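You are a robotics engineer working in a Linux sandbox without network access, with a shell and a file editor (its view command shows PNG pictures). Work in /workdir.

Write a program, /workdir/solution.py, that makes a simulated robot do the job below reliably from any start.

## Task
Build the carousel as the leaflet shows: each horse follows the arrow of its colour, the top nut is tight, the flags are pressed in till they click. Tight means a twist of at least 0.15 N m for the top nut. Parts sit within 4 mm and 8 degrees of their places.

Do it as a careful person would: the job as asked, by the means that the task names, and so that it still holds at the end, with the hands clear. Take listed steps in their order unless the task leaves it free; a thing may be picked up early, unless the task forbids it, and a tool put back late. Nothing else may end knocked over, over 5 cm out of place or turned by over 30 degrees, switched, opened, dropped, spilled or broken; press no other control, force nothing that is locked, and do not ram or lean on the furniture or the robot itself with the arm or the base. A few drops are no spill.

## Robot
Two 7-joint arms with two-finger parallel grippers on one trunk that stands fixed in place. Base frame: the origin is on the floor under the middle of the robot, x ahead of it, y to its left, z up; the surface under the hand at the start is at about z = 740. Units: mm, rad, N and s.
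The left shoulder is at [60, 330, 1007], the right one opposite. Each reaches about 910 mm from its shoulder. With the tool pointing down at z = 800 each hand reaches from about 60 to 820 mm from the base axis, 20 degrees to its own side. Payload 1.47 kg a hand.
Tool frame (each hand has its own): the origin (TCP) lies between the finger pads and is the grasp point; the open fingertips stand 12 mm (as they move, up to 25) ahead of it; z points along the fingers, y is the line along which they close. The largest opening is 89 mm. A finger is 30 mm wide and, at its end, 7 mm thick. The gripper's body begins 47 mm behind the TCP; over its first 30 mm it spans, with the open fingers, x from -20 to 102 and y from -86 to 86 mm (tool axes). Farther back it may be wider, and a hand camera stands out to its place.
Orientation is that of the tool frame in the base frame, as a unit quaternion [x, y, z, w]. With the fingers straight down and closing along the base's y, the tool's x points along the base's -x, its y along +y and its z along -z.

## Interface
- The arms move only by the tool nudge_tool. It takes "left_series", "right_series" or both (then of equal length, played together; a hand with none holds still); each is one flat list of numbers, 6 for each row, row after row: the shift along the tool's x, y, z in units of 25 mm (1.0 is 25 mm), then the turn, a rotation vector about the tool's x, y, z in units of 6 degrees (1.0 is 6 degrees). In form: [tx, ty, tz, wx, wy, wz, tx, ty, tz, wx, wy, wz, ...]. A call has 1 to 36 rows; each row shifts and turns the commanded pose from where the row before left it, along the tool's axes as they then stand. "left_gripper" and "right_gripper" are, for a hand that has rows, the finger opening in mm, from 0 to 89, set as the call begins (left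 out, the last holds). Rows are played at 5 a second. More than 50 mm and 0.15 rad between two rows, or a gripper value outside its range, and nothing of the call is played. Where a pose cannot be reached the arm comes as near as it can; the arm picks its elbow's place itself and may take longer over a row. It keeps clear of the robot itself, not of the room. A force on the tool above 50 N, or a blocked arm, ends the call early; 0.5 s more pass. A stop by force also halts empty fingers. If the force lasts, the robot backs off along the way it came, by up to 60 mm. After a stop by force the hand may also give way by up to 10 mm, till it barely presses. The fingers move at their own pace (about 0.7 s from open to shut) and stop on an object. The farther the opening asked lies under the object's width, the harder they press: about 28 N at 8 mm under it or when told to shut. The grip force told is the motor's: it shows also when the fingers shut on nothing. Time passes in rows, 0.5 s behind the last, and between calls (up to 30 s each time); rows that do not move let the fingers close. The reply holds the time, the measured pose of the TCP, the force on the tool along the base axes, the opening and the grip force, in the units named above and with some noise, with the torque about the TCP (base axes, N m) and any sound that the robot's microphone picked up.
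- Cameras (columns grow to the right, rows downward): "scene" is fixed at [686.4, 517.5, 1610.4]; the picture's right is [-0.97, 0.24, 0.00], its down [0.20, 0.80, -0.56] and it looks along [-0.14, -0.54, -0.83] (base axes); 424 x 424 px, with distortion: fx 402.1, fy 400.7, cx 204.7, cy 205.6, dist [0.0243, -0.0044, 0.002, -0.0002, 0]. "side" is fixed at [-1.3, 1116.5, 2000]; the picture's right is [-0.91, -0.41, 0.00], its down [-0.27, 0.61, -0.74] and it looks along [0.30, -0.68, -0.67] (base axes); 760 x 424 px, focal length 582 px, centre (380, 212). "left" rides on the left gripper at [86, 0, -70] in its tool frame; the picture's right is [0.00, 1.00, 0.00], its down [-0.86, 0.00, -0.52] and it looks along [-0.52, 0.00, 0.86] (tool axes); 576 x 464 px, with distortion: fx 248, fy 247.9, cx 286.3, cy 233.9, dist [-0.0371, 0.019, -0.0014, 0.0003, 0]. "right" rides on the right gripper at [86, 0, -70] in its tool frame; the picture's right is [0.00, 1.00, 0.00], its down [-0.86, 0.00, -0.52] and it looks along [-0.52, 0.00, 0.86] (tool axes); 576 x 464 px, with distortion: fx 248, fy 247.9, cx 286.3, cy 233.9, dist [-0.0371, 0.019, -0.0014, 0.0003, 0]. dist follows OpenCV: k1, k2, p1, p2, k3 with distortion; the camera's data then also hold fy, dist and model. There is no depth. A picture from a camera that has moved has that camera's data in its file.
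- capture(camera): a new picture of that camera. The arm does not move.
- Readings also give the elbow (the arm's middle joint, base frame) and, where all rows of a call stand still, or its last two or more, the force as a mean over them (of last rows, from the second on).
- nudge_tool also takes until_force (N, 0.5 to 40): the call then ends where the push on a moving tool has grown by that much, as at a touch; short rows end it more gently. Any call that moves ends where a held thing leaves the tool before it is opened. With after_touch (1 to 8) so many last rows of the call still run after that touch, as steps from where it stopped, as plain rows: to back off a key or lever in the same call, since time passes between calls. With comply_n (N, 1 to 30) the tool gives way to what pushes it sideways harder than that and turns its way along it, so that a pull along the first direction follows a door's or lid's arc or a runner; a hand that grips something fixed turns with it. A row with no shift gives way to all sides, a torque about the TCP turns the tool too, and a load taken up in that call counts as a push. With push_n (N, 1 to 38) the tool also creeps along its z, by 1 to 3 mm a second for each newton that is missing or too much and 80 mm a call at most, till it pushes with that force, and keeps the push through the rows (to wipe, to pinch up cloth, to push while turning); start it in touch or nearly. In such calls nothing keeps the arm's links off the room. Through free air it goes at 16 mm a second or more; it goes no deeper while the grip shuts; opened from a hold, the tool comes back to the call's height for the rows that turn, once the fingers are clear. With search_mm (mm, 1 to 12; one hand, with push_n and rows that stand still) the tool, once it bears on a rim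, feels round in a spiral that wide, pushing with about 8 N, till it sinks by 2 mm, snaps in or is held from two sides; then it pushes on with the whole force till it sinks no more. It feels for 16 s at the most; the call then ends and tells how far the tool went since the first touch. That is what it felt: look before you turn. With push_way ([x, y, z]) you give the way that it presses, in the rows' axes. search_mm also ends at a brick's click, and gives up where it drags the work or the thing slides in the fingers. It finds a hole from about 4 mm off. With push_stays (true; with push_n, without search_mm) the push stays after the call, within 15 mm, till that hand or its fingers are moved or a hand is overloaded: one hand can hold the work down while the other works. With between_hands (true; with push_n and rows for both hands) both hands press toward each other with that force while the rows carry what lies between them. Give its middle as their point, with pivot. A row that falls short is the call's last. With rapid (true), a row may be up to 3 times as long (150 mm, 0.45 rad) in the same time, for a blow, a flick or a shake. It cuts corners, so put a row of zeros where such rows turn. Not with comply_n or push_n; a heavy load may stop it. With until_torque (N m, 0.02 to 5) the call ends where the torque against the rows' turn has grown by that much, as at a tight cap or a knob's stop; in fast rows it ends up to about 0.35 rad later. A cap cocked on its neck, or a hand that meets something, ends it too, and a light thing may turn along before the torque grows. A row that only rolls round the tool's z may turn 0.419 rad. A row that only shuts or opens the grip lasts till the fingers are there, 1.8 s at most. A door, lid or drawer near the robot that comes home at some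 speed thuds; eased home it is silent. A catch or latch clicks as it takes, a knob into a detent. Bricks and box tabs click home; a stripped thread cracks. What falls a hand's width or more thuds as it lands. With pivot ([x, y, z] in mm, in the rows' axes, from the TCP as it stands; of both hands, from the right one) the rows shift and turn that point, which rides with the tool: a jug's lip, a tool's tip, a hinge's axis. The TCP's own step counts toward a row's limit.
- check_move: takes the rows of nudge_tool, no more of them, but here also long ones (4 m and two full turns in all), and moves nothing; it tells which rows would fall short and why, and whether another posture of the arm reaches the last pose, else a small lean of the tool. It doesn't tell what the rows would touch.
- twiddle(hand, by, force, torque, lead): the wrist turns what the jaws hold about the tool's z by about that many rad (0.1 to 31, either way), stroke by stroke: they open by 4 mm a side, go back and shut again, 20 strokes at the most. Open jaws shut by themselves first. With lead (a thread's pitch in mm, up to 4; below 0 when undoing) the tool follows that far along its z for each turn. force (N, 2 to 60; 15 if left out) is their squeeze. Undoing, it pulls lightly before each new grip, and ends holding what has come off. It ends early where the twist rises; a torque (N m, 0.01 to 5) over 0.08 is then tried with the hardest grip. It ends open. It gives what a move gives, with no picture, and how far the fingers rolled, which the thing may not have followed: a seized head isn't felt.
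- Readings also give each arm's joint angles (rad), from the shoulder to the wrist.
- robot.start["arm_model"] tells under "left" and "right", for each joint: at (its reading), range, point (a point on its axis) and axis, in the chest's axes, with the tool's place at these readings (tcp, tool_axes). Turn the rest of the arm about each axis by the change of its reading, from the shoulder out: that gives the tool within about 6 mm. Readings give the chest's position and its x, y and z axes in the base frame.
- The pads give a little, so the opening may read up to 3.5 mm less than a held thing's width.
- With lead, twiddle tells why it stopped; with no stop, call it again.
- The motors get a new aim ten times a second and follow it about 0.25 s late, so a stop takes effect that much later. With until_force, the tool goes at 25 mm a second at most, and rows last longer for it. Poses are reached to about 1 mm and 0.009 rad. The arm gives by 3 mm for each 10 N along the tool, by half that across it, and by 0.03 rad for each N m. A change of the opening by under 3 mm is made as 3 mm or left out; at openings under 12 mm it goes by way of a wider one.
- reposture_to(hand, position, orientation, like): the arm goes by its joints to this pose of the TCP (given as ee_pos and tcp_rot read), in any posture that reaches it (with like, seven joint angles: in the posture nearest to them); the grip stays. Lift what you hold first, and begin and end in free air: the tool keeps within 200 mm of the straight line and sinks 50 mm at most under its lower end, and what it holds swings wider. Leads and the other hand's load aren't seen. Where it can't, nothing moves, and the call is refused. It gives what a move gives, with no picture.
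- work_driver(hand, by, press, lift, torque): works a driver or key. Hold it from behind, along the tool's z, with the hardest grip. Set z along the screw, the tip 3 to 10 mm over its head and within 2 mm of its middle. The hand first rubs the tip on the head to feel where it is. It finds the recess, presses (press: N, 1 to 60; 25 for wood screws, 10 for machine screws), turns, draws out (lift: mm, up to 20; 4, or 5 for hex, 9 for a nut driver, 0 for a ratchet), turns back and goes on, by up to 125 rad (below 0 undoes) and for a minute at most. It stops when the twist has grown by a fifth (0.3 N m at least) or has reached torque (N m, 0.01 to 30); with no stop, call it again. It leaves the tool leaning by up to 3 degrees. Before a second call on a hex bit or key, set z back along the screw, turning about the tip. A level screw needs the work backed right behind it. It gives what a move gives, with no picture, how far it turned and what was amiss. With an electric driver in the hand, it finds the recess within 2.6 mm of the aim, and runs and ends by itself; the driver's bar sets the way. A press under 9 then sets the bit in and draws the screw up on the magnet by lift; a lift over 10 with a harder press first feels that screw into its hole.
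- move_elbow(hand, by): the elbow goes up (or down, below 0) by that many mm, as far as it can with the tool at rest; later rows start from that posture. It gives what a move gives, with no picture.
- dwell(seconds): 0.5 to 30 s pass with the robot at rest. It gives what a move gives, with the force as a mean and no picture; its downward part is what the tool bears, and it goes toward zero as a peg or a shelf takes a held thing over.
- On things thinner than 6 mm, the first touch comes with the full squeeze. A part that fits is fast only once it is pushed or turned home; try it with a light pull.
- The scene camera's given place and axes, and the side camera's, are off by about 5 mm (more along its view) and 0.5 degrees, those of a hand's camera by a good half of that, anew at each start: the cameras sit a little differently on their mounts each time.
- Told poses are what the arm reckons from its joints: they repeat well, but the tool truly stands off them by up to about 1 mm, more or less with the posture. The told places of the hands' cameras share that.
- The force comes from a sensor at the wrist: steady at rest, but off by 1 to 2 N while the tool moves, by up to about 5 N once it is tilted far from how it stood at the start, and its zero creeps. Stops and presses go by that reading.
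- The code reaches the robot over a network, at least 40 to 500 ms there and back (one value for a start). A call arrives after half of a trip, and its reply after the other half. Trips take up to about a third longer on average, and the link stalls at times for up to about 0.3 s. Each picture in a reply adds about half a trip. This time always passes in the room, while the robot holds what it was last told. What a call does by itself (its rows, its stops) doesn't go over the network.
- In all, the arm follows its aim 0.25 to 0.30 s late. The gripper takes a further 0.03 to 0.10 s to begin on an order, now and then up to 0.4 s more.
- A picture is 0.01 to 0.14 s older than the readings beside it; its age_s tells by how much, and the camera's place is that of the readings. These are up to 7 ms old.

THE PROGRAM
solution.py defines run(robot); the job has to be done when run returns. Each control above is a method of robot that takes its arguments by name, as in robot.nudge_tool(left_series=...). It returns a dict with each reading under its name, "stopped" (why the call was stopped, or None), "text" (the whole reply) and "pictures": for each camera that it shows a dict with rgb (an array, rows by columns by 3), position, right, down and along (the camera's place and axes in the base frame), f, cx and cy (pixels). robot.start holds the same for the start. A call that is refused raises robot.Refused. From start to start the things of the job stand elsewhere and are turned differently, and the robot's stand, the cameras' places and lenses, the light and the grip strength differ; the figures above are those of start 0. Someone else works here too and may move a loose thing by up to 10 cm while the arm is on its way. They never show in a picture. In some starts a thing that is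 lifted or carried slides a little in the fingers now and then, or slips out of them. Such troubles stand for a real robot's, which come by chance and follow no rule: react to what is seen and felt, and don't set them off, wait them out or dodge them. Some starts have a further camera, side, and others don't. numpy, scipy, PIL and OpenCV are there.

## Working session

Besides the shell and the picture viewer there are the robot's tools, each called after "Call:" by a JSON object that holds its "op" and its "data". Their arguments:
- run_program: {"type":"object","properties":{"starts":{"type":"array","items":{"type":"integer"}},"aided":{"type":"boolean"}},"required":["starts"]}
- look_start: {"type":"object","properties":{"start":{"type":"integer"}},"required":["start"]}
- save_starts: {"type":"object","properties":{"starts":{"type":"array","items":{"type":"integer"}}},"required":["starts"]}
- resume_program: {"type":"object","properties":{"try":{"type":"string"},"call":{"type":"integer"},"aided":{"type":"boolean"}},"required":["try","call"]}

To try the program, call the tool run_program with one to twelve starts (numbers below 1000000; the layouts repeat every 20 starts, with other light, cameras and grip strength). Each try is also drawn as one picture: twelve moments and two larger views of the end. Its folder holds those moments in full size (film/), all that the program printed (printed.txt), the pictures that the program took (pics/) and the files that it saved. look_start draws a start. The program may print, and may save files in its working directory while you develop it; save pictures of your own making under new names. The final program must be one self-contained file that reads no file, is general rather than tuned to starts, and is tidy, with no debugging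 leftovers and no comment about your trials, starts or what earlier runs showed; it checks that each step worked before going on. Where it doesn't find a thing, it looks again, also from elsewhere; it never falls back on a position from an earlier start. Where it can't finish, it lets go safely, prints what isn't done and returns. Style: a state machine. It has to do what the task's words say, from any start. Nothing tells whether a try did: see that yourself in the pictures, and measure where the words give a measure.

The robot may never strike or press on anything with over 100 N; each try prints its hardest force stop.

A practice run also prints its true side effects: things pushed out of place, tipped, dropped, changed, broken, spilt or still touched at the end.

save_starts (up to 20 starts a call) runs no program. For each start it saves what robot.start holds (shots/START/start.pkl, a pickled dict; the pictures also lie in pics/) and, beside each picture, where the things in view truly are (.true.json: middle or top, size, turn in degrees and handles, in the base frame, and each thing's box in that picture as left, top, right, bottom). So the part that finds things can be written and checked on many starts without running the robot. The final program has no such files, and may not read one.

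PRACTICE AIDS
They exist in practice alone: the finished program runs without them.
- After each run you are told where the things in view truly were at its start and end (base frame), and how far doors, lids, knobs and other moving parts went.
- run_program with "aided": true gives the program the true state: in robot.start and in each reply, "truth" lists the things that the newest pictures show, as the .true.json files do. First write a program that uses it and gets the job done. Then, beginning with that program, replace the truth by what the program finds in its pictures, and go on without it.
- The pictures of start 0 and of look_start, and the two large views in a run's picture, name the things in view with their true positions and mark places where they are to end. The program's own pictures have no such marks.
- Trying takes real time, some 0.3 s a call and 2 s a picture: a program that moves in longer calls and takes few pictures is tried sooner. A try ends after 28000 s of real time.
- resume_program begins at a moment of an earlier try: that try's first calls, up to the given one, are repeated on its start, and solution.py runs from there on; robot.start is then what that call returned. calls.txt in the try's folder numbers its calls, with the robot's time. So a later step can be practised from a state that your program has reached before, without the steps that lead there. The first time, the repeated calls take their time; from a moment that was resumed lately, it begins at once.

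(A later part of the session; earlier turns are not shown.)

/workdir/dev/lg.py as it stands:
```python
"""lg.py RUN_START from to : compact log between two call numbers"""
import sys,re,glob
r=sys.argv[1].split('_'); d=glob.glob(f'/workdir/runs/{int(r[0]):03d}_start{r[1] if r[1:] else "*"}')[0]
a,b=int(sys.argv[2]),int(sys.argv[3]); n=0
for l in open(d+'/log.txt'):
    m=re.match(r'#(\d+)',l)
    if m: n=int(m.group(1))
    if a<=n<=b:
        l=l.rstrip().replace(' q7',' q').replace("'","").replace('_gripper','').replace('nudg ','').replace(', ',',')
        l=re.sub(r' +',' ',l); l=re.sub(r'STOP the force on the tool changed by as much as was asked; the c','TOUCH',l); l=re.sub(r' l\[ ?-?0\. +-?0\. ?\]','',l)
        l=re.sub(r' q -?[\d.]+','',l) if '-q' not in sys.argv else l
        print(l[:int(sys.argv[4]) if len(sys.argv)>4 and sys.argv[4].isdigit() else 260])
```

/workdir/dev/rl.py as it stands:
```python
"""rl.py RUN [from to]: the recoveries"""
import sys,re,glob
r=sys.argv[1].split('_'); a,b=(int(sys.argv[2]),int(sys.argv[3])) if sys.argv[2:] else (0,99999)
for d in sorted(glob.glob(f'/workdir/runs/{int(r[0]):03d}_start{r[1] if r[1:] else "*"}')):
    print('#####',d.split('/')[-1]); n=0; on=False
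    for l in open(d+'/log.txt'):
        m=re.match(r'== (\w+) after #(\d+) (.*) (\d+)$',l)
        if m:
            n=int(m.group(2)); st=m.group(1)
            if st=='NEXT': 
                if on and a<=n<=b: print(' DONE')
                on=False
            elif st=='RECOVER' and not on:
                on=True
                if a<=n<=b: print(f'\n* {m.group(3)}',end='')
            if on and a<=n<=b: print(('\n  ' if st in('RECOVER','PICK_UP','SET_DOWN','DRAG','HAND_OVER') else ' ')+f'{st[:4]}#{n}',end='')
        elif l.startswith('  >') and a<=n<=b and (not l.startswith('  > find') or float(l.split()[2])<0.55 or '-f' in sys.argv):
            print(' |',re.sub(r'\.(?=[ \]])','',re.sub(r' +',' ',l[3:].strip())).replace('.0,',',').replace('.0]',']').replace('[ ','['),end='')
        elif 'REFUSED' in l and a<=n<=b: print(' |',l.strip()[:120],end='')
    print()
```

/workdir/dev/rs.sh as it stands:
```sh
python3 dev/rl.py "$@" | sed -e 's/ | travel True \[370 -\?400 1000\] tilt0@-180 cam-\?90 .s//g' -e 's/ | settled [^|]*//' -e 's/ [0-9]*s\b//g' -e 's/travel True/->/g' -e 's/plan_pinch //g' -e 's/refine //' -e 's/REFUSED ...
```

Call:
{"op": "run_program", "data": {"starts": [108,109,110,111,112,113,114,115,116,117,118,119], "aided": false}}

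```text
start 108: the program ran to its end; ended at 925 s after 436 calls; force stops 0; side effects: none; picture: runs/032_start108/film.png
truly, at the start (base frame, mm): striped column middle [578.0, -305.0, 793.0], turned -90.0 degrees; pink horse middle [483.0, 335.0, 800.0], turned -90.0 degrees; white horse middle [568.0, 255.0, 800.0], turned -90.0 degrees; teal horse middle [483.0, 255.0, 800.0], turned -90.0 degrees; pink horse middle [483.0, 175.0, 800.0], turned -90.0 degrees; white horse middle [568.0, 335.0, 800.0], turned -90.0 degrees; teal horse middle [568.0, 175.0, 800.0], turned -90.0 degrees; canopy disc middle [663.0, -185.0, 772.0], turned -90.0 degrees; striped roof middle [503.0, -165.0, 770.0], turned -90.0 degrees; top nut middle [488.0, -290.0, 766.0], turned 90.0 degrees; flag peg middle [658.0, 343.0, 774.0], turned -90.0 degrees; flag peg middle [658.0, 301.0, 774.0], turned -90.0 degrees; flag peg middle [658.0, 259.0, 774.0], turned -90.0 degrees; flag peg middle [658.0, 217.0, 774.0], turned -90.0 degrees; flag peg middle [658.0, 175.0, 774.0], turned -90.0 degrees; flag peg middle [658.0, 133.0, 774.0], turned -90.0 degrees
truly, at the end (base frame, mm): striped column middle [599.0, 15.0, 812.0], turned -94.0 degrees; pink horse middle [545.0, 19.0, 804.0], turned -93.0 degrees; white horse middle [569.0, -29.0, 804.0], turned -34.0 degrees; teal horse middle [574.0, 63.0, 804.0], turned -154.0 degrees; pink horse middle [651.0, 12.0, 804.0], turned 86.0 degrees; white horse middle [628.0, 59.0, 804.0], turned 146.0 degrees; teal horse middle [622.0, -32.0, 804.0], turned 26.0 degrees; canopy disc middle [599.0, 15.0, 867.0], turned -94.0 degrees; striped roof middle [598.0, 14.0, 885.0], turned -94.0 degrees; top nut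 middle [598.0, 15.0, 923.0], turned 175.0 degrees; flag peg middle [534.0, 12.0, 879.0], turned -96.0 degrees; flag peg middle [571.0, 65.0, 879.0], turned -90.0 degrees; flag peg middle [634.0, 61.0, 879.0], turned -90.0 degrees; flag peg middle [663.0, 4.0, 879.0], turned -91.0 degrees; flag peg middle [626.0, -50.0, 879.0], turned -97.0 degrees; flag peg middle [563.0, -45.0, 879.0], turned -96.0 degrees
The carousel is built.
calls 436 real 2333 sim 925.1

start 109: the program ran to its end; ended at 658 s after 263 calls; force stops 0; side effects: carousel horse on the floor; picture: runs/032_start109/film.png
truly, at the start (base frame, mm): striped column middle [578.0, -305.0, 793.0], turned -90.0 degrees; pink horse middle [483.0, 335.0, 800.0], turned -90.0 degrees; white horse middle [568.0, 255.0, 800.0], turned -90.0 degrees; teal horse middle [483.0, 255.0, 800.0], turned -90.0 degrees; pink horse middle [483.0, 175.0, 800.0], turned -90.0 degrees; white horse middle [568.0, 335.0, 800.0], turned -90.0 degrees; teal horse middle [568.0, 175.0, 800.0], turned -90.0 degrees; canopy disc middle [663.0, -185.0, 772.0], turned -90.0 degrees; striped roof middle [503.0, -165.0, 770.0], turned -90.0 degrees; top nut middle [488.0, -290.0, 766.0], turned 90.0 degrees; flag peg middle [658.0, 343.0, 774.0], turned -90.0 degrees; flag peg middle [658.0, 301.0, 774.0], turned -90.0 degrees; flag peg middle [658.0, 259.0, 774.0], turned -90.0 degrees; flag peg middle [658.0, 217.0, 774.0], turned -90.0 degrees; flag peg middle [658.0, 175.0, 774.0], turned -90.0 degrees; flag peg middle [658.0, 133.0, 774.0], turned -90.0 degrees
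truly, at the end (base frame, mm): striped column middle [598.0, 20.0, 812.0], turned -90.0 degrees; pink horse middle [483.0, 335.0, 800.0], turned -90.0 degrees; white horse middle [572.0, -26.0, 804.0], turned -30.0 degrees; teal horse middle [293.0, -321.0, 4.0], turned -100.0 degrees; pink horse middle [651.0, 20.0, 804.0], turned 90.0 degrees; white horse middle [624.0, 66.0, 804.0], turned 150.0 degrees; teal horse middle [625.0, -26.0, 804.0], turned 30.0 degrees; canopy disc middle [663.0, -185.0, 772.0], turned -90.0 degrees; striped roof middle [504.0, -165.0, 770.0], turned -90.0 degrees; top nut middle [488.0, -290.0, 766.0], turned 90.0 degrees; flag peg middle [658.0, 343.0, 774.0], turned -90.0 degrees; flag peg middle [658.0, 301.0, 774.0], turned -90.0 degrees; flag peg middle [658.0, 259.0, 774.0], turned -90.0 degrees; flag peg middle [658.0, 217.0, 774.0], turned -90.0 degrees; flag peg middle [658.0, 175.0, 774.0], turned -90.0 degrees; flag peg middle [658.0, 133.0, 774.0], turned -90.0 degrees
Stopped: cannot find the teal horse
Not done: teal horse, pink horse, canopy disc, roof, top nut, flag, flag, flag, flag, flag, flag
calls 263 real 1331 sim 657.9

start 110: the program ran to its end; ended at 1073 s after 501 calls; force stops 0; side effects: none; picture: runs/032_start110/film.png
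truly, at the start (base frame, mm): striped column middle [578.0, -305.0, 793.0], turned -90.0 degrees; pink horse middle [483.0, 335.0, 800.0], turned -90.0 degrees; white horse middle [568.0, 255.0, 800.0], turned -90.0 degrees; teal horse middle [483.0, 255.0, 800.0], turned -90.0 degrees; pink horse middle [483.0, 175.0, 800.0], turned -90.0 degrees; white horse middle [568.0, 335.0, 800.0], turned -90.0 degrees; teal horse middle [568.0, 175.0, 800.0], turned -90.0 degrees; canopy disc middle [663.0, -185.0, 772.0], turned -90.0 degrees; striped roof middle [503.0, -165.0, 770.0], turned -90.0 degrees; top nut middle [488.0, -290.0, 766.0], turned 90.0 degrees; flag peg middle [658.0, 343.0, 774.0], turned -90.0 degrees; flag peg middle [658.0, 301.0, 774.0], turned -90.0 degrees; flag peg middle [658.0, 259.0, 774.0], turned -90.0 degrees; flag peg middle [658.0, 217.0, 774.0], turned -90.0 degrees; flag peg middle [658.0, 175.0, 774.0], turned -90.0 degrees; flag peg middle [658.0, 133.0, 774.0], turned -90.0 degrees
truly, at the end (base frame, mm): striped column middle [599.0, 14.0, 812.0], turned -94.0 degrees; pink horse middle [546.0, 19.0, 804.0], turned -95.0 degrees; white horse middle [568.0, -29.0, 804.0], turned -35.0 degrees; teal horse middle [577.0, 63.0, 804.0], turned -155.0 degrees; pink horse middle [652.0, 10.0, 804.0], turned 85.0 degrees; white horse middle [629.0, 58.0, 804.0], turned 145.0 degrees; teal horse middle [621.0, -34.0, 804.0], turned 25.0 degrees; canopy disc middle [599.0, 14.0, 867.0], turned -96.0 degrees; striped roof middle [599.0, 14.0, 885.0], turned -101.0 degrees; top nut middle [599.0, 14.0, 923.0], turned -180.0 degrees; flag peg middle [535.0, 13.0, 879.0], turned -98.0 degrees; flag peg middle [573.0, 65.0, 879.0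], turned -93.0 degrees; flag peg middle [636.0, 59.0, 879.0], turned -92.0 degrees; flag peg middle [663.0, 1.0, 879.0], turned -92.0 degrees; flag peg middle [626.0, -52.0, 879.0], turned -93.0 degrees; flag peg middle [561.0, -45.0, 879.0], turned -99.0 degrees
The carousel is built.
calls 501 real 2529 sim 1073.1

start 111: the program ran to its end; ended at 999 s after 457 calls; force stops 0; side effects: none; picture: runs/032_start111/film.png
truly, at the start (base frame, mm): striped column middle [578.0, -305.0, 793.0], turned -90.0 degrees; pink horse middle [483.0, 335.0, 800.0], turned -90.0 degrees; white horse middle [568.0, 255.0, 800.0], turned -90.0 degrees; teal horse middle [483.0, 255.0, 800.0], turned -90.0 degrees; pink horse middle [483.0, 175.0, 800.0], turned -90.0 degrees; white horse middle [568.0, 335.0, 800.0], turned -90.0 degrees; teal horse middle [568.0, 175.0, 800.0], turned -90.0 degrees; canopy disc middle [663.0, -185.0, 772.0], turned -90.0 degrees; striped roof middle [503.0, -165.0, 770.0], turned -90.0 degrees; top nut middle [488.0, -290.0, 766.0], turned 90.0 degrees; flag peg middle [658.0, 343.0, 774.0], turned -90.0 degrees; flag peg middle [658.0, 301.0, 774.0], turned -90.0 degrees; flag peg middle [658.0, 259.0, 774.0], turned -90.0 degrees; flag peg middle [658.0, 217.0, 774.0], turned -90.0 degrees; flag peg middle [658.0, 175.0, 774.0], turned -90.0 degrees; flag peg middle [658.0, 133.0, 774.0], turned -90.0 degrees
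truly, at the end (base frame, mm): striped column middle [593.0, 19.0, 812.0], turned -99.0 degrees; pink horse middle [541.0, 26.0, 804.0], turned -99.0 degrees; white horse middle [560.0, -23.0, 804.0], turned -39.0 degrees; teal horse middle [574.0, 68.0, 804.0], turned -157.0 degrees; pink horse middle [646.0, 11.0, 804.0], turned 81.0 degrees; white horse middle [627.0, 60.0, 804.0], turned 141.0 degrees; teal horse middle [613.0, -31.0, 804.0], turned 21.0 degrees; canopy disc middle [594.0, 18.0, 867.0], turned -98.0 degrees; striped roof middle [593.0, 18.0, 885.0], turned -98.0 degrees; top nut middle [593.0, 19.0, 923.0], turned -88.0 degrees; flag peg middle [530.0, 21.0, 879.0], turned -95.0 degrees; flag peg middle [570.0, 71.0, 879.0], turned -95.0 degrees; flag peg middle [633.0, 62.0, 879.0], turned -95.0 degrees; flag peg middle [656.0, 2.0, 879.0], turned -101.0 degrees; flag peg middle [617.0, -48.0, 879.0], turned -98.0 degrees; flag peg middle [553.0, -39.0, 879.0], turned -101.0 degrees
The carousel is built.
calls 457 real 2407 sim 999.1

start 112: the program ran to its end; ended at 864 s after 427 calls; force stops 0; side effects: none; picture: runs/032_start112/film.png
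truly, at the start (base frame, mm): striped column middle [578.0, -305.0, 793.0], turned -90.0 degrees; pink horse middle [483.0, 335.0, 800.0], turned -90.0 degrees; white horse middle [568.0, 255.0, 800.0], turned -90.0 degrees; teal horse middle [483.0, 255.0, 800.0], turned -90.0 degrees; pink horse middle [483.0, 175.0, 800.0], turned -90.0 degrees; white horse middle [568.0, 335.0, 800.0], turned -90.0 degrees; teal horse middle [568.0, 175.0, 800.0], turned -90.0 degrees; canopy disc middle [663.0, -185.0, 772.0], turned -90.0 degrees; striped roof middle [503.0, -165.0, 770.0], turned -90.0 degrees; top nut middle [488.0, -290.0, 766.0], turned 90.0 degrees; flag peg middle [658.0, 343.0, 774.0], turned -90.0 degrees; flag peg middle [658.0, 301.0, 774.0], turned -90.0 degrees; flag peg middle [658.0, 259.0, 774.0], turned -90.0 degrees; flag peg middle [658.0, 217.0, 774.0], turned -90.0 degrees; flag peg middle [658.0, 175.0, 774.0], turned -90.0 degrees; flag peg middle [658.0, 133.0, 774.0], turned -90.0 degrees
truly, at the end (base frame, mm): striped column middle [599.0, 17.0, 812.0], turned -92.0 degrees; pink horse middle [546.0, 18.0, 804.0], turned -92.0 degrees; white horse middle [571.0, -29.0, 804.0], turned -33.0 degrees; teal horse middle [575.0, 63.0, 804.0], turned -152.0 degrees; pink horse middle [652.0, 13.0, 804.0], turned 87.0 degrees; white horse middle [628.0, 60.0, 804.0], turned 147.0 degrees; teal horse middle [624.0, -31.0, 804.0], turned 27.0 degrees; canopy disc middle [599.0, 17.0, 867.0], turned -93.0 degrees; striped roof middle [600.0, 16.0, 885.0], turned -93.0 degrees; top nut middle [599.0, 16.0, 923.0], turned 170.0 degrees; flag peg middle [535.0, 13.0, 879.0], turned -95.0 degrees; flag peg middle [570.0, 67.0, 879.0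], turned -90.0 degrees; flag peg middle [634.0, 63.0, 879.0], turned -90.0 degrees; flag peg middle [663.0, 6.0, 879.0], turned -90.0 degrees; flag peg middle [628.0, -47.0, 879.0], turned -96.0 degrees; flag peg middle [564.0, -44.0, 879.0], turned -96.0 degrees
The carousel is built.
calls 427 real 2191 sim 864.3

start 113: the program ran to its end; ended at 1026 s after 452 calls; force stops 0; side effects: none; picture: runs/032_start113/film.png
truly, at the start (base frame, mm): striped column middle [578.0, -305.0, 793.0], turned -90.0 degrees; pink horse middle [483.0, 335.0, 800.0], turned -90.0 degrees; white horse middle [568.0, 255.0, 800.0], turned -90.0 degrees; teal horse middle [483.0, 255.0, 800.0], turned -90.0 degrees; pink horse middle [483.0, 175.0, 800.0], turned -90.0 degrees; white horse middle [568.0, 335.0, 800.0], turned -90.0 degrees; teal horse middle [568.0, 175.0, 800.0], turned -90.0 degrees; canopy disc middle [663.0, -185.0, 772.0], turned -90.0 degrees; striped roof middle [503.0, -165.0, 770.0], turned -90.0 degrees; top nut middle [488.0, -290.0, 766.0], turned 90.0 degrees; flag peg middle [658.0, 343.0, 774.0], turned -90.0 degrees; flag peg middle [658.0, 301.0, 774.0], turned -90.0 degrees; flag peg middle [658.0, 259.0, 774.0], turned -90.0 degrees; flag peg middle [658.0, 217.0, 774.0], turned -90.0 degrees; flag peg middle [658.0, 175.0, 774.0], turned -90.0 degrees; flag peg middle [658.0, 133.0, 774.0], turned -90.0 degrees
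truly, at the end (base frame, mm): striped column middle [600.0, 19.0, 812.0], turned -100.0 degrees; pink horse middle [548.0, 26.0, 804.0], turned -99.0 degrees; white horse middle [567.0, -24.0, 804.0], turned -39.0 degrees; teal horse middle [581.0, 67.0, 804.0], turned -159.0 degrees; pink horse middle [653.0, 10.0, 804.0], turned 81.0 degrees; white horse middle [633.0, 59.0, 804.0], turned 141.0 degrees; teal horse middle [619.0, -32.0, 804.0], turned 21.0 degrees; canopy disc middle [601.0, 18.0, 867.0], turned -102.0 degrees; striped roof middle [600.0, 19.0, 885.0], turned -104.0 degrees; top nut middle [600.0, 18.0, 923.0], turned -87.0 degrees; flag peg middle [537.0, 25.0, 879.0], turned -99.0 degrees; flag peg middle [580.0, 72.0, 879.0], turned -100.0 degrees; flag peg middle [643.0, 59.0, 879.0], turned -99.0 degrees; flag peg middle [662.0, -2.0, 879.0], turned -100.0 degrees; flag peg middle [619.0, -49.0, 879.0], turned -100.0 degrees; flag peg middle [556.0, -35.0, 879.0], turned -106.0 degrees
The carousel is built.
calls 452 real 2509 sim 1025.5

start 114: the program ran to its end; ended at 989 s after 456 calls; force stops 0; side effects: none; picture: runs/032_start114/film.png
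truly, at the start (base frame, mm): striped column middle [578.0, -305.0, 793.0], turned -90.0 degrees; pink horse middle [483.0, 335.0, 800.0], turned -90.0 degrees; white horse middle [568.0, 255.0, 800.0], turned -90.0 degrees; teal horse middle [483.0, 255.0, 800.0], turned -90.0 degrees; pink horse middle [483.0, 175.0, 800.0], turned -90.0 degrees; white horse middle [568.0, 335.0, 800.0], turned -90.0 degrees; teal horse middle [568.0, 175.0, 800.0], turned -90.0 degrees; canopy disc middle [663.0, -185.0, 772.0], turned -90.0 degrees; striped roof middle [503.0, -165.0, 770.0], turned -90.0 degrees; top nut middle [488.0, -290.0, 766.0], turned 90.0 degrees; flag peg middle [658.0, 343.0, 774.0], turned -90.0 degrees; flag peg middle [658.0, 301.0, 774.0], turned -90.0 degrees; flag peg middle [658.0, 259.0, 774.0], turned -90.0 degrees; flag peg middle [658.0, 217.0, 774.0], turned -90.0 degrees; flag peg middle [658.0, 175.0, 774.0], turned -90.0 degrees; flag peg middle [658.0, 133.0, 774.0], turned -90.0 degrees
truly, at the end (base frame, mm): striped column middle [599.0, 16.0, 812.0], turned -96.0 degrees; pink horse middle [546.0, 22.0, 804.0], turned -96.0 degrees; white horse middle [567.0, -27.0, 804.0], turned -35.0 degrees; teal horse middle [577.0, 64.0, 804.0], turned -156.0 degrees; pink horse middle [651.0, 10.0, 804.0], turned 84.0 degrees; white horse middle [630.0, 59.0, 804.0], turned 144.0 degrees; teal horse middle [620.0, -33.0, 804.0], turned 24.0 degrees; canopy disc middle [599.0, 15.0, 867.0], turned -94.0 degrees; striped roof middle [598.0, 15.0, 885.0], turned -94.0 degrees; top nut middle [599.0, 16.0, 923.0], turned 164.0 degrees; flag peg middle [534.0, 12.0, 879.0], turned -97.0 degrees; flag peg middle [570.0, 66.0, 880.0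], turned -95.0 degrees; flag peg middle [635.0, 61.0, 879.0], turned -90.0 degrees; flag peg middle [663.0, 3.0, 879.0], turned -91.0 degrees; flag peg middle [626.0, -50.0, 879.0], turned -92.0 degrees; flag peg middle [562.0, -45.0, 879.0], turned -97.0 degrees
The carousel is built.
calls 456 real 2607 sim 989.1

start 115: the program ran to its end; ended at 939 s after 465 calls; force stops 0; side effects: none; picture: runs/032_start115/film.png
truly, at the start (base frame, mm): striped column middle [578.0, -305.0, 793.0], turned -90.0 degrees; pink horse middle [483.0, 335.0, 800.0], turned -90.0 degrees; white horse middle [568.0, 255.0, 800.0], turned -90.0 degrees; teal horse middle [483.0, 255.0, 800.0], turned -90.0 degrees; pink horse middle [483.0, 175.0, 800.0], turned -90.0 degrees; white horse middle [568.0, 335.0, 800.0], turned -90.0 degrees; teal horse middle [568.0, 175.0, 800.0], turned -90.0 degrees; canopy disc middle [663.0, -185.0, 772.0], turned -90.0 degrees; striped roof middle [503.0, -165.0, 770.0], turned -90.0 degrees; top nut middle [488.0, -290.0, 766.0], turned 90.0 degrees; flag peg middle [658.0, 343.0, 774.0], turned -90.0 degrees; flag peg middle [658.0, 301.0, 774.0], turned -90.0 degrees; flag peg middle [658.0, 259.0, 774.0], turned -90.0 degrees; flag peg middle [658.0, 217.0, 774.0], turned -90.0 degrees; flag peg middle [658.0, 175.0, 774.0], turned -90.0 degrees; flag peg middle [658.0, 133.0, 774.0], turned -90.0 degrees
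truly, at the end (base frame, mm): striped column middle [603.0, 19.0, 812.0], turned -95.0 degrees; pink horse middle [551.0, 23.0, 804.0], turned -95.0 degrees; white horse middle [573.0, -26.0, 804.0], turned -35.0 degrees; teal horse middle [581.0, 66.0, 804.0], turned -155.0 degrees; pink horse middle [656.0, 13.0, 804.0], turned 85.0 degrees; white horse middle [634.0, 61.0, 804.0], turned 145.0 degrees; teal horse middle [626.0, -30.0, 804.0], turned 25.0 degrees; canopy disc middle [604.0, 18.0, 867.0], turned -95.0 degrees; striped roof middle [604.0, 19.0, 885.0], turned -98.0 degrees; top nut middle [603.0, 18.0, 923.0], turned -82.0 degrees; flag peg middle [539.0, 17.0, 879.0], turned -98.0 degrees; flag peg middle [576.0, 69.0, 879.0], turned -97.0 degrees; flag peg middle [640.0, 64.0, 879.0], turned -97.0 degrees; flag peg middle [667.0, 6.0, 879.0], turned -97.0 degrees; flag peg middle [630.0, -47.0, 879.0], turned -98.0 degrees; flag peg middle [567.0, -41.0, 879.0], turned -97.0 degrees
The carousel is built.
calls 465 real 2405 sim 938.6

start 116: the program ran to its end; ended at 963 s after 472 calls; force stops 0; side effects: none; picture: runs/032_start116/film.png
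truly, at the start (base frame, mm): striped column middle [578.0, -305.0, 793.0], turned -90.0 degrees; pink horse middle [483.0, 335.0, 800.0], turned -90.0 degrees; white horse middle [568.0, 255.0, 800.0], turned -90.0 degrees; teal horse middle [483.0, 255.0, 800.0], turned -90.0 degrees; pink horse middle [483.0, 175.0, 800.0], turned -90.0 degrees; white horse middle [568.0, 335.0, 800.0], turned -90.0 degrees; teal horse middle [568.0, 175.0, 800.0], turned -90.0 degrees; canopy disc middle [663.0, -185.0, 772.0], turned -90.0 degrees; striped roof middle [503.0, -165.0, 770.0], turned -90.0 degrees; top nut middle [488.0, -290.0, 766.0], turned 90.0 degrees; flag peg middle [658.0, 343.0, 774.0], turned -90.0 degrees; flag peg middle [658.0, 301.0, 774.0], turned -90.0 degrees; flag peg middle [658.0, 259.0, 774.0], turned -90.0 degrees; flag peg middle [658.0, 217.0, 774.0], turned -90.0 degrees; flag peg middle [658.0, 175.0, 774.0], turned -90.0 degrees; flag peg middle [658.0, 133.0, 774.0], turned -90.0 degrees
truly, at the end (base frame, mm): striped column middle [593.0, 18.0, 812.0], turned -94.0 degrees; pink horse middle [540.0, 20.0, 804.0], turned -94.0 degrees; white horse middle [563.0, -27.0, 804.0], turned -34.0 degrees; teal horse middle [569.0, 64.0, 804.0], turned -154.0 degrees; pink horse middle [646.0, 14.0, 804.0], turned 88.0 degrees; white horse middle [622.0, 61.0, 804.0], turned 146.0 degrees; teal horse middle [616.0, -31.0, 804.0], turned 26.0 degrees; canopy disc middle [592.0, 18.0, 867.0], turned -93.0 degrees; striped roof middle [592.0, 18.0, 885.0], turned -93.0 degrees; top nut middle [593.0, 17.0, 923.0], turned -83.0 degrees; flag peg middle [528.0, 14.0, 879.0], turned -92.0 degrees; flag peg middle [563.0, 68.0, 879.0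], turned -91.0 degrees; flag peg middle [627.0, 64.0, 879.0], turned -92.0 degrees; flag peg middle [656.0, 7.0, 879.0], turned -92.0 degrees; flag peg middle [621.0, -47.0, 879.0], turned -91.0 degrees; flag peg middle [557.0, -43.0, 879.0], turned -95.0 degrees
The carousel is built.
calls 472 real 2392 sim 963.1

start 117: the program ran to its end; ended at 1178 s after 500 calls; force stops 0; side effects: none; picture: runs/032_start117/film.png
truly, at the start (base frame, mm): striped column middle [578.0, -305.0, 793.0], turned -90.0 degrees; pink horse middle [483.0, 335.0, 800.0], turned -90.0 degrees; white horse middle [568.0, 255.0, 800.0], turned -90.0 degrees; teal horse middle [483.0, 255.0, 800.0], turned -90.0 degrees; pink horse middle [483.0, 175.0, 800.0], turned -90.0 degrees; white horse middle [568.0, 335.0, 800.0], turned -90.0 degrees; teal horse middle [568.0, 175.0, 800.0], turned -90.0 degrees; canopy disc middle [663.0, -185.0, 772.0], turned -90.0 degrees; striped roof middle [503.0, -165.0, 770.0], turned -90.0 degrees; top nut middle [488.0, -290.0, 766.0], turned 90.0 degrees; flag peg middle [658.0, 343.0, 774.0], turned -90.0 degrees; flag peg middle [658.0, 301.0, 774.0], turned -90.0 degrees; flag peg middle [658.0, 259.0, 774.0], turned -90.0 degrees; flag peg middle [658.0, 217.0, 774.0], turned -90.0 degrees; flag peg middle [658.0, 175.0, 774.0], turned -90.0 degrees; flag peg middle [658.0, 133.0, 774.0], turned -90.0 degrees
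truly, at the end (base frame, mm): striped column middle [596.0, 16.0, 812.0], turned -98.0 degrees; white horse middle [565.0, -26.0, 804.0], turned -37.0 degrees; pink horse middle [649.0, 10.0, 804.0], turned 83.0 degrees; teal horse middle [617.0, -32.0, 804.0], turned 23.0 degrees; canopy disc middle [596.0, 17.0, 867.0], turned -97.0 degrees; striped roof middle [597.0, 16.0, 885.0], turned -97.0 degrees; top nut middle [597.0, 17.0, 923.0], turned -86.0 degrees; flag peg middle [531.0, 17.0, 879.0], turned -100.0 degrees; flag peg middle [570.0, 68.0, 879.0], turned -100.0 degrees; flag peg middle [634.0, 60.0, 879.0], turned -94.0 degrees; flag peg middle [659.0, 2.0, 879.0], turned -94.0 degrees; flag peg middle [620.0, -49.0, 879.0], turned -101.0 degrees; flag peg middle [556.0, -42.0, 879.0], turned -100.0 degrees
The carousel is built.
calls 500 real 2752 sim 1178.1

start 118: the program ran to its end; ended at 1461 s after 621 calls; force stops 0; side effects: none; picture: runs/032_start118/film.png
truly, at the start (base frame, mm): striped column middle [578.0, -305.0, 793.0], turned -90.0 degrees; pink horse middle [483.0, 335.0, 800.0], turned -90.0 degrees; white horse middle [568.0, 255.0, 800.0], turned -90.0 degrees; teal horse middle [483.0, 255.0, 800.0], turned -90.0 degrees; pink horse middle [483.0, 175.0, 800.0], turned -90.0 degrees; white horse middle [568.0, 335.0, 800.0], turned -90.0 degrees; teal horse middle [568.0, 175.0, 800.0], turned -90.0 degrees; canopy disc middle [663.0, -185.0, 772.0], turned -90.0 degrees; striped roof middle [503.0, -165.0, 770.0], turned -90.0 degrees; top nut middle [488.0, -290.0, 766.0], turned 90.0 degrees; flag peg middle [658.0, 343.0, 774.0], turned -90.0 degrees; flag peg middle [658.0, 301.0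, 774.0], turned -90.0 degrees; flag peg middle [658.0, 259.0, 774.0], turned -90.0 degrees; flag peg middle [658.0, 217.0, 774.0], turned -90.0 degrees; flag peg middle [658.0, 175.0, 774.0], turned -90.0 degrees; flag peg middle [658.0, 133.0, 774.0], turned -90.0 degrees
truly, at the end (base frame, mm): striped column middle [597.0, 14.0, 812.0], turned -90.0 degrees; pink horse middle [544.0, 17.0, 804.0], turned -94.0 degrees; white horse middle [568.0, -30.0, 804.0], turned -34.0 degrees; teal horse middle [574.0, 62.0, 804.0], turned -154.0 degrees; pink horse middle [650.0, 10.0, 804.0], turned 86.0 degrees; white horse middle [627.0, 58.0, 804.0], turned 146.0 degrees; teal horse middle [621.0, -34.0, 804.0], turned 26.0 degrees; canopy disc middle [598.0, 14.0, 867.0], turned -94.0 degrees; striped roof middle [598.0, 13.0, 885.0], turned -93.0 degrees; top nut middle [597.0, 14.0, 923.0], turned -84.0 degrees; flag peg middle [534.0, 11.0, 879.0], turned -91.0 degrees; flag peg middle [569.0, 64.0, 879.0], turned -91.0 degrees; flag peg middle [633.0, 60.0, 879.0], turned -96.0 degrees; flag peg middle [661.0, 2.0, 879.0], turned -93.0 degrees; flag peg middle [626.0, -51.0, 879.0], turned -92.0 degrees; flag peg middle [561.0, -47.0, 879.0], turned -97.0 degrees
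The carousel is built.
calls 621 real 2906 sim 1461.3

start 119: the program ran to its end; ended at 1184 s after 478 calls; force stops 0; side effects: none; picture: runs/032_start119/film.png
truly, at the start (base frame, mm): striped column middle [578.0, -305.0, 793.0], turned -90.0 degrees; pink horse middle [483.0, 335.0, 800.0], turned -90.0 degrees; white horse middle [568.0, 255.0, 800.0], turned -90.0 degrees; teal horse middle [483.0, 255.0, 800.0], turned -90.0 degrees; pink horse middle [483.0, 175.0, 800.0], turned -90.0 degrees; white horse middle [568.0, 335.0, 800.0], turned -90.0 degrees; teal horse middle [568.0, 175.0, 800.0], turned -90.0 degrees; canopy disc middle [663.0, -185.0, 772.0], turned -90.0 degrees; striped roof middle [503.0, -165.0, 770.0], turned -90.0 degrees; top nut middle [488.0, -290.0, 766.0], turned 90.0 degrees; flag peg middle [658.0, 343.0, 774.0], turned -90.0 degrees; flag peg middle [658.0, 301.0, 774.0], turned -90.0 degrees; flag peg middle [658.0, 259.0, 774.0], turned -90.0 degrees; flag peg middle [658.0, 217.0, 774.0], turned -90.0 degrees; flag peg middle [658.0, 175.0, 774.0], turned -90.0 degrees; flag peg middle [658.0, 133.0, 774.0], turned -90.0 degrees
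truly, at the end (base frame, mm): striped column middle [601.0, 16.0, 812.0], turned -95.0 degrees; pink horse middle [548.0, 21.0, 804.0], turned -95.0 degrees; white horse middle [571.0, -28.0, 804.0], turned -35.0 degrees; teal horse middle [579.0, 64.0, 804.0], turned -155.0 degrees; pink horse middle [654.0, 11.0, 804.0], turned 85.0 degrees; white horse middle [632.0, 59.0, 804.0], turned 145.0 degrees; teal horse middle [623.0, -33.0, 804.0], turned 25.0 degrees; canopy disc middle [602.0, 15.0, 867.0], turned -95.0 degrees; striped roof middle [601.0, 15.0, 885.0], turned -95.0 degrees; top nut middle [601.0, 16.0, 923.0], turned -84.0 degrees; flag peg middle [537.0, 14.0, 879.0], turned -98.0 degrees; flag peg middle [575.0, 66.0, 879.0], turned -92.0 degrees; flag peg middle [639.0, 60.0, 879.0], turned -92.0 degrees; flag peg middle [665.0, 3.0, 879.0], turned -97.0 degrees; flag peg middle [628.0, -50.0, 879.0], turned -98.0 degrees; flag peg middle [565.0, -44.0, 879.0], turned -96.0 degrees
The carousel is built.
calls 478 real 2738 sim 1184.0
```

```bash
cd /workdir; sh dev/rs.sh 32 | grep -v '^$'; python3 dev/sm.py 32
```

```text
##### 032_start108
##### 032_start109
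* teal horse
  RECO#143 | 0.82 [490 248 767] ax91@10 y-80
  PICK#161 | left [501 250 793] tilt0@10 cam10 m14 w6 op20 rights False | -> [501 250 903] tilt0@10 cam10
  SET_#167
  RECO#167
  RECO#168 | 0.82 [490 247 766] ax90@10 y-80
  PICK#187 | left [501 249 793] tilt0@-170 cam-170 m14 w6 op20 rights False | -> [501 249 903] tilt0@-170 cam-170
  SET_#193
  RECO#196 | find 0.37 [261 -162 860] ax5@-45 y-20 | find 0.37 [286 -4 866] ax4@109 y65 | find 0.36 [609 -247 763] ax79@8 y-108 SURV#224 DONE
##### 032_start110
* flag
  RECO#439 | 0.88 [658 309 752] ax5@-125 y-89
##### 032_start111
* canopy disc
  RECO#185 | 0.95 [665 -184 758] ax1@110 y95
##### 032_start112
##### 032_start113
##### 032_start114
##### 032_start115
##### 032_start116
* canopy disc
  RECO#189 | 0.93 [664 -185 757] ax1@-113 y-122
##### 032_start117
* roof
  RECO#247 | 0.60 [598 19 879] ax1@-166 y36
##### 032_start118
* teal horse
  RECO#81 | 0.84 [568 154 769] ax100@-164 y-72
  PICK#99 | left [555 145 790] tilt16@-110 cam16 m32 w6 op20 rights False | -> [557 139 899] tilt16@-110 cam16
  SET_#105 | -> [460 -68 886] tilt0@3 cam-177
  RECO#113 | 0.85 [449 -68 754] ax91@3 y93
  PICK#133 | right [460 -68 775] tilt1@-87 cam-177 m35 w6 op20 rights True | -> [460 -69 885] tilt1@-87 cam-177
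  HAND#140 | -> [420 0 960] tilt60@-90 cam-90 | -> [419 93 1080] tilt30@90 cam90 CARR#148
  RECO#150 | 0.73 [496 24 748] ax1@-91 y121
* flag
  RECO#466 | 0.88 [659 266 753] ax0@-103 y-117
* flag
  RECO#540 | 0.96 [536 283 751] ax63@40 y-56
  PICK#558 | NONE | left [534 289 778] tilt0@-180 cam10 m11 w12 op26 rights False | -> [534 289 888] tilt0@-180 cam10
  SET_#564 | -> [562 -142 889] tilt31@-179 cam-179
  RECO#572 | 0.90 [570 -140 755] ax95@178 y89
  PICK#592 | right [567 -140 776] tilt0@178 cam-2 m35 w12 op26 rights True | -> [567 -140 886] tilt0@178 cam-2
  HAND#599 | -> [420 0 960] tilt60@-90 cam-90 | -> [427 70 1041] tilt30@90 cam176 CARR#607 AIM#611 INSE#613 RELE#616 CHEC#618 DONE
##### 032_start119
* flag
  RECO#323 | 0.82 [658 139 754] ax2@180 y-95
032_start108 column16#20 z[5, 1, 1] | nut7#223 chk[0.9, 0.88]
032_start109 horse13#91 z[7, 7] | horse12#110 z[5, 9, 10] | horse11#132 REC4 PIC2 SET2 SUR5
032_start110 disc9#180 AIM4 INS4 | nut7#241 AIM4 INS4 chk[0.89, 0.88] | flag2#428 APP2 GRA2 CAR2
032_start111 horse11#134 z[6, 7] | disc9#174 APP2 GRA2 CAR2 z[6, 6] | nut7#244 z[3, 1, 1] chk[0.81, 0.83]
032_start112 horse10#155 srch1 | nut7#221 chk[0.88, 0.86]
032_start113 column16#20 z[9, 1, 1] | disc9#175 AIM2 INS2 | nut7#226 chk[0.85, 0.85] | flag2#405 z[3, 0, 0]
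032_start114 column16#20 z[11, 1, 0] | nut7#222 chk[0.92, 0.85] | flag5#322 z[1, 3, 1, 1] | flag4#347 z[0, 3, 0, 3] | flag2#394 AIM2 INS2
032_start115 column16#20 z[6, 1, 1] | disc9#180 AIM2 INS2 | nut7#228 AIM4 INS4 chk[0.84, 0.85] | flag4#373 z[3, 0, 0]
032_start116 horse13#92 srch1 z[7, 7] | disc9#178 APP2 GRA2 CAR2 | nut7#246 AIM3 INS3 chk[0.64, 0.78] | flag6#328 z[3, 3]
032_start117 column16#20 SUR2 z[10, 0, 0] | horse13#102 srch1 | horse10#177 z[1, 3, 1, 3] | roof8#223 APP2 GRA2 CAR2 AIM2 INS2 REL2 CHE2 chk[0.89, 0.89, 0.89, 0.85] | nut7#286 chk[0.91, 0.85]
032_start118 horse14#70 APP2 GRA2 CAR3 REC3 PIC2 z[4, 5] | nut7#317 chk[0.8, 0.84] | flag3#455 APP2 GRA2 CAR2 | flag1#528 CAR2 REC2 PIC2
032_start119 horse13#92 z[6, 8, 6, 6] | horse11#142 z[7, 5, 5] | nut7#229 chk[0.86, 0.88] | flag6#313 APP2 GRA2
```

View /workdir/runs/032_start117/film.png

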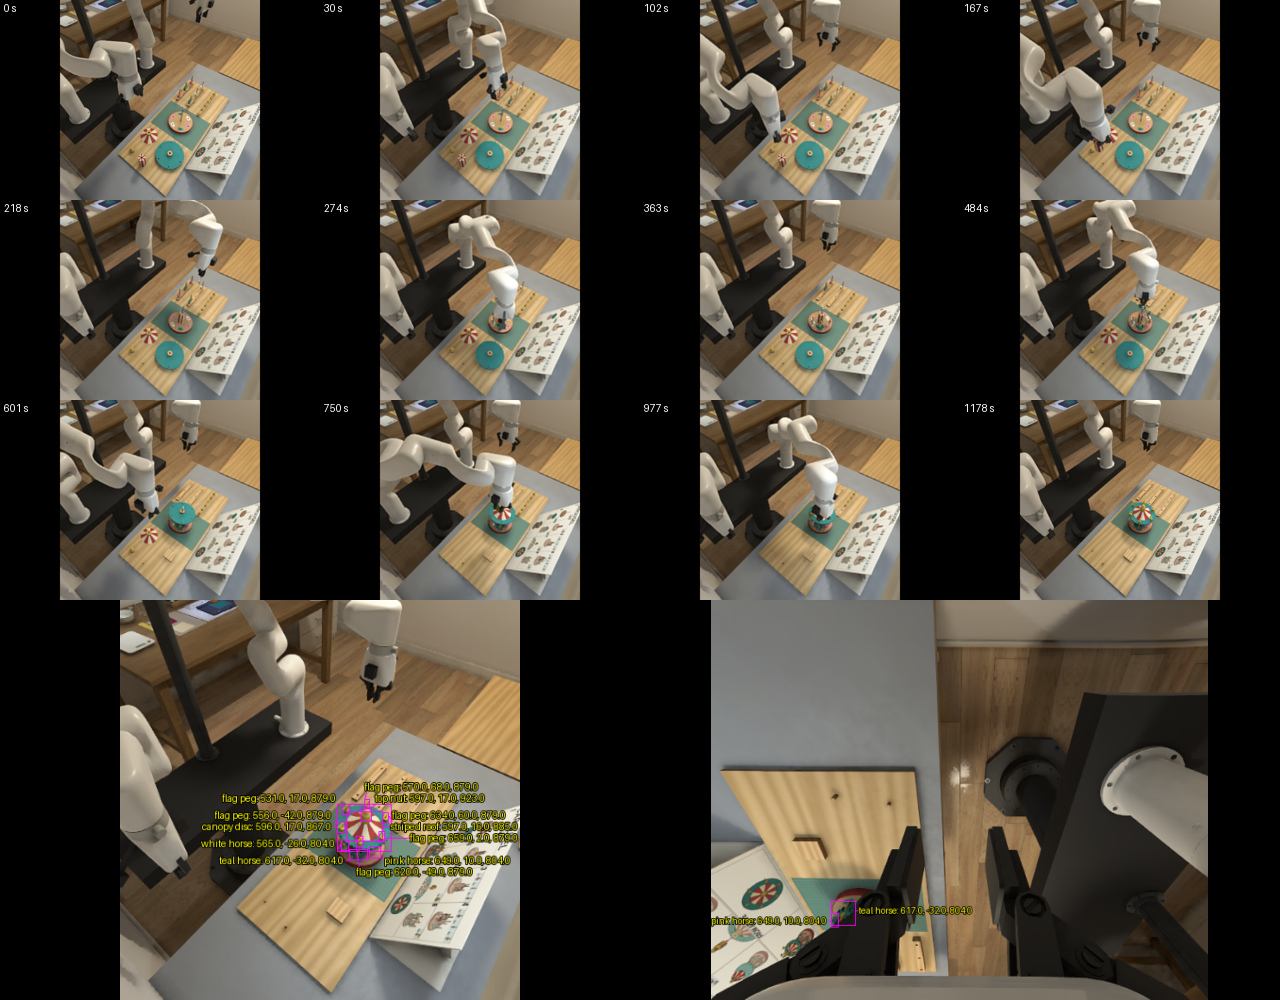

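```bash
cd /workdir; python3 dev/lg.py 32_109 132 200 200 | grep -vE "PIC|repo r|^#1(4[5-9]|5|6[9]|7|8[0-6]) " | cut -c1-220; grep "^== CHECK.*horse" runs/032_start117/log.txt | tail -1
```

```text
 locate base 136 (first 136 max 136) [597.75 19.72 768.45] y-0.1 d [ 0.18 -0.12 0. ] True
 climb white horse 0.82 [624.35 66.61 753.45] y151.4 d [0. 1.04 0. ]
== NEXT after #132 teal horse 11
== APPROACH after #132 teal horse 11
#133 295.8 l n3 [623.9,66.1,999.5] b59.7 [-0.1 -0.2] F [0.4,0.2,0.0] Mz 0.01 op 16.8
#134 301.4 repo l n0 [483.5,254.7,999.5] b177.5 [ 0.1 -0. ] F [0.5,0.4,0.3] Mz 0.02 op 16.8
#135 302.6 l n3 {left: 20.0} [483.4,255.9,894.4] b177.5 [ 0.1 -0. ] F [0.4,0.3,0.3] Mz 0.01 op 20.0
 climb teal horse 0.73 [481.64 255.08 749.45] y-92.7 d [-0.91 0.3 0. ]
 fit teal horse 24 [482.49 254.93 749.45] y-89.6 d [ 0.85 -0.15 0. ]
== GRASP after #136 teal horse 11
#137 304.2 l n1 {left: 20.0} [483.1,255.5,894.4] b-179.7 [-0. -0.] F [0.6,0.0,0.1] Mz 0.02 op 20.0
#138 306.8 l n10 {until_force: 6} [483.3,255.6,848.1] b-179.7 [0.1 0. ] F [0.5,0.2,0.2] Mz 0.02 op 20.0
 climb teal horse 0.71 [481.29 254.93 749.45] y-89.6 d [-1.2 0. 0. ]
 fit teal horse 16 [482.02 254.62 749.45] y-89.6 d [ 0.73 -0.31 0. ]
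#140 308.6 l n2 {left: 0.0} [483.3,255.6,848.2] b-179.7 [0.1 0. ] F [0.4,0.2,0.2] Mz 0.02 op 6.0
#141 310.0 l n4 [483.2,255.4,880.0] b-179.7 [0.1 0. ] F [0.5,0.2,0.1] Mz 0.01 op 6.0
== CARRY after #141 teal horse 11
#142 311.4 l n3 [483.3,255.1,984.3] b-179.7 [0.1 0. ] F [0.4,0.0,-0.1] Mz 0.01 op 6.0
#143 312.8 l n36 [491.4,237.6,983.6] b-152.8 [ 0.2 -0.2] F [0.6,0.0,0.0] Mz 0.01 op 0.0 STOP the held thing left the tool; the commanded pose is now the [heard: thud]
== RECOVER after #143 teal horse 11
#144 314.6 l n2 {left: 89.0} [491.2,237.8,983.7] b-152.8 [ 0.2 -0.2] F [0.4,0.4,0.3] Mz 0.01 op 88.8
#151 325.5 repo l n0 [507.2,246.9,995.1] b108.0 [ 3.1 -9.3] F [0.8,0.4,0.0] Mz 0.03 op 88.8
 > find 0.83 [490. 248. 766.] ax89@10 y-80 9s
#153 335.8 l n2 {left: 89.0} [507.3,246.9,995.2] b108.0 [ 3.1 -9.3] F [0.9,0.4,0.3] Mz 0.03 op 88.8
#154 340.9 repo l n0 [456.0,172.4,995.1] b-118.9 [ -7.2 -13. ] F [-0.3,0.6,0.6] Mz -0.02 op 88.8
#156 343.5 repo l n0 [571.8,206.1,995.3] b-28.6 [-8.8 4.8] F [-0.3,0.2,0.0] Mz 0.01 op 88.8
#158 346.4 repo l n0 [592.1,315.5,995.3] b61.1 [-0.1 0.1] F [0.3,0.4,0.1] Mz 0.0 op 88.8
#160 349.5 repo l n0 [491.1,307.3,994.9] b151.1 [ 8.5 -4.8] F [1.3,0.3,0.4] Mz 0.03 op 88.8
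 > refine 0.82 [490. 248. 767.] ax91@10 y-80 4s
 > settled [490. 248. 771.] ax90@10 y-80 0s
 > plan_pinch left [501. 250. 793.] tilt0@10 cam10 m14 w6 op20 rights False 5s
#162 362.3 repo l n0 [502.0,250.4,1000.5] b9.9 [ 0. -0.1] F [0.4,0.4,0.3] Mz 0.0 op 88.8
#163 363.4 l n3 {left: 20.0} [502.5,250.3,902.2] b9.9 [ 0.1 -0.1] F [0.1,0.5,0.3] Mz 0.0 op 19.6
 > travel True [501. 250. 903.] tilt0@10 cam10 0s
#164 367.9 l n13 {until_force: 3.5} [502.3,250.0,804.7] b9.9 [ 0.1 -0.1] F [0.5,0.4,0.2] Mz 0.01 op 19.6
#165 369.7 l n6 {until_force: 2.5} [502.5,249.9,792.8] b9.9 [ 0.1 -0.1] F [0.3,0.3,0.4] Mz 0.01 op 19.6
#166 371.1 l n2 {left: 0.0} [502.5,249.9,793.0] b9.9 [ 0. -0.1] F [0.5,0.2,0.4] Mz 0.0 op 5.2
#167 374.4 l n14 [502.3,250.2,902.8] b9.9 [ 0. -0.1] F [0.3,0.3,0.2] Mz 0.0 op 1.6 [heard: thud]
== SET_DOWN after #167 teal horse 11
== RECOVER after #167 teal horse 11
#168 375.2 l n3 [502.5,250.2,924.4] b9.9 [ 0. -0.1] F [0.3,0.5,0.3] Mz 0.0 op 0.0 STOP the held thing left the tool; the commanded pose is now the
== RECOVER after #168 teal horse 11
#170 377.8 l n2 {left: 89.0} [502.6,250.2,1000.5] b9.9 [-0. -0.] F [0.5,0.4,0.3] Mz 0.0 op 88.8
#171 381.9 repo l n0 [439.4,258.3,994.8] b-160.2 [-13.8 -5.1] F [-0.8,0.6,0.6] Mz -0.03 op 88.8
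#173 384.5 repo l n0 [471.2,242.7,994.8] b-70.0 [-3.5 9.4] F [0.1,0.2,0.2] Mz 0.0 op 88.8
#175 387.7 repo l n0 [522.3,234.8,995.1] b19.5 [-0. 0.1] F [0.5,0.5,0.3] Mz 0.01 op 88.8
#177 390.8 repo l n0 [518.4,259.2,995.2] b109.7 [ 3.2 -9.3] F [0.9,0.5,0.3] Mz 0.02 op 88.8
 > find 0.81 [490. 247. 766.] ax89@10 y-80 9s
#179 401.6 l n2 {left: 89.0} [518.4,259.3,995.3] b109.7 [ 3.2 -9.3] F [0.9,0.5,0.5] Mz 0.03 op 88.8
 > refine 0.82 [490. 247. 766.] ax90@10 y-80 4s
 > settled [490. 247. 770.] ax90@10 y-80 0s
 > plan_pinch left [501. 249. 793.] tilt0@-170 cam-170 m14 w6 op20 rights False 4s
#188 431.3 repo l n0 [502.0,248.8,999.7] b-170.0 [-0.1 0.1] F [0.1,0.5,0.1] Mz 0.01 op 88.8
#189 432.5 l n3 {left: 20.0} [502.3,249.3,903.2] b-170.0 [0.2 0. ] F [0.4,0.4,0.5] Mz 0.0 op 20.4
 > travel True [501. 249. 903.] tilt0@-170 cam-170 0s
#190 437.0 l n13 {until_force: 3.5} [501.9,249.4,804.4] b-170.0 [0.1 0. ] F [0.3,0.5,0.5] Mz 0.01 op 20.4
#191 438.7 l n6 {until_force: 2.5} [502.0,249.4,792.1] b-170.0 [0.2 0. ] F [0.3,0.5,0.2] Mz 0.0 op 20.4
#192 439.9 l n2 {left: 0.0} [502.1,249.3,792.3] b-170.0 [0.1 0. ] F [0.4,0.5,0.5] Mz 0.0 op 6.0
#193 443.3 l n14 [501.6,249.4,903.2] b-170.0 [0.1 0. ] F [0.4,0.5,0.2] Mz 0.0 op 6.0
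== SET_DOWN after #193 teal horse 11
#194 449.7 l n5 [501.7,249.0,1079.1] b-170.0 [0.2 0. ] F [0.6,0.5,0.0] Mz 0.0 op 6.0
#195 452.4 repo l n0 [438.4,-136.2,1079.7] b144.7 [-0. -0.] F [0.4,0.3,0.2] Mz 0.01 op 6.0
#196 453.8 l n6 [476.7,-185.3,981.6] b144.7 [-0. -0.] F [0.3,0.3,-0.1] Mz 0.01 op 0.0 STOP the held thing left the tool; the commanded pose is now the [heard: thud,thud]
== RECOVER after #196 teal horse 11
#197 460.3 repo l n0 [371.7,401.0,999.9] b90.1 [-0.2 -0.1] F [0.7,0.5,0.4] Mz 0.01 op 0.0
#198 462.0 r n2 {right: 89.0} [370.1,-400.1,1000.0] b-89.8 [ 0. -0.2] F [0.2,0.2,-0.1] Mz 0.01 op 88.8
== CHECK after #202 pink horse 10
```

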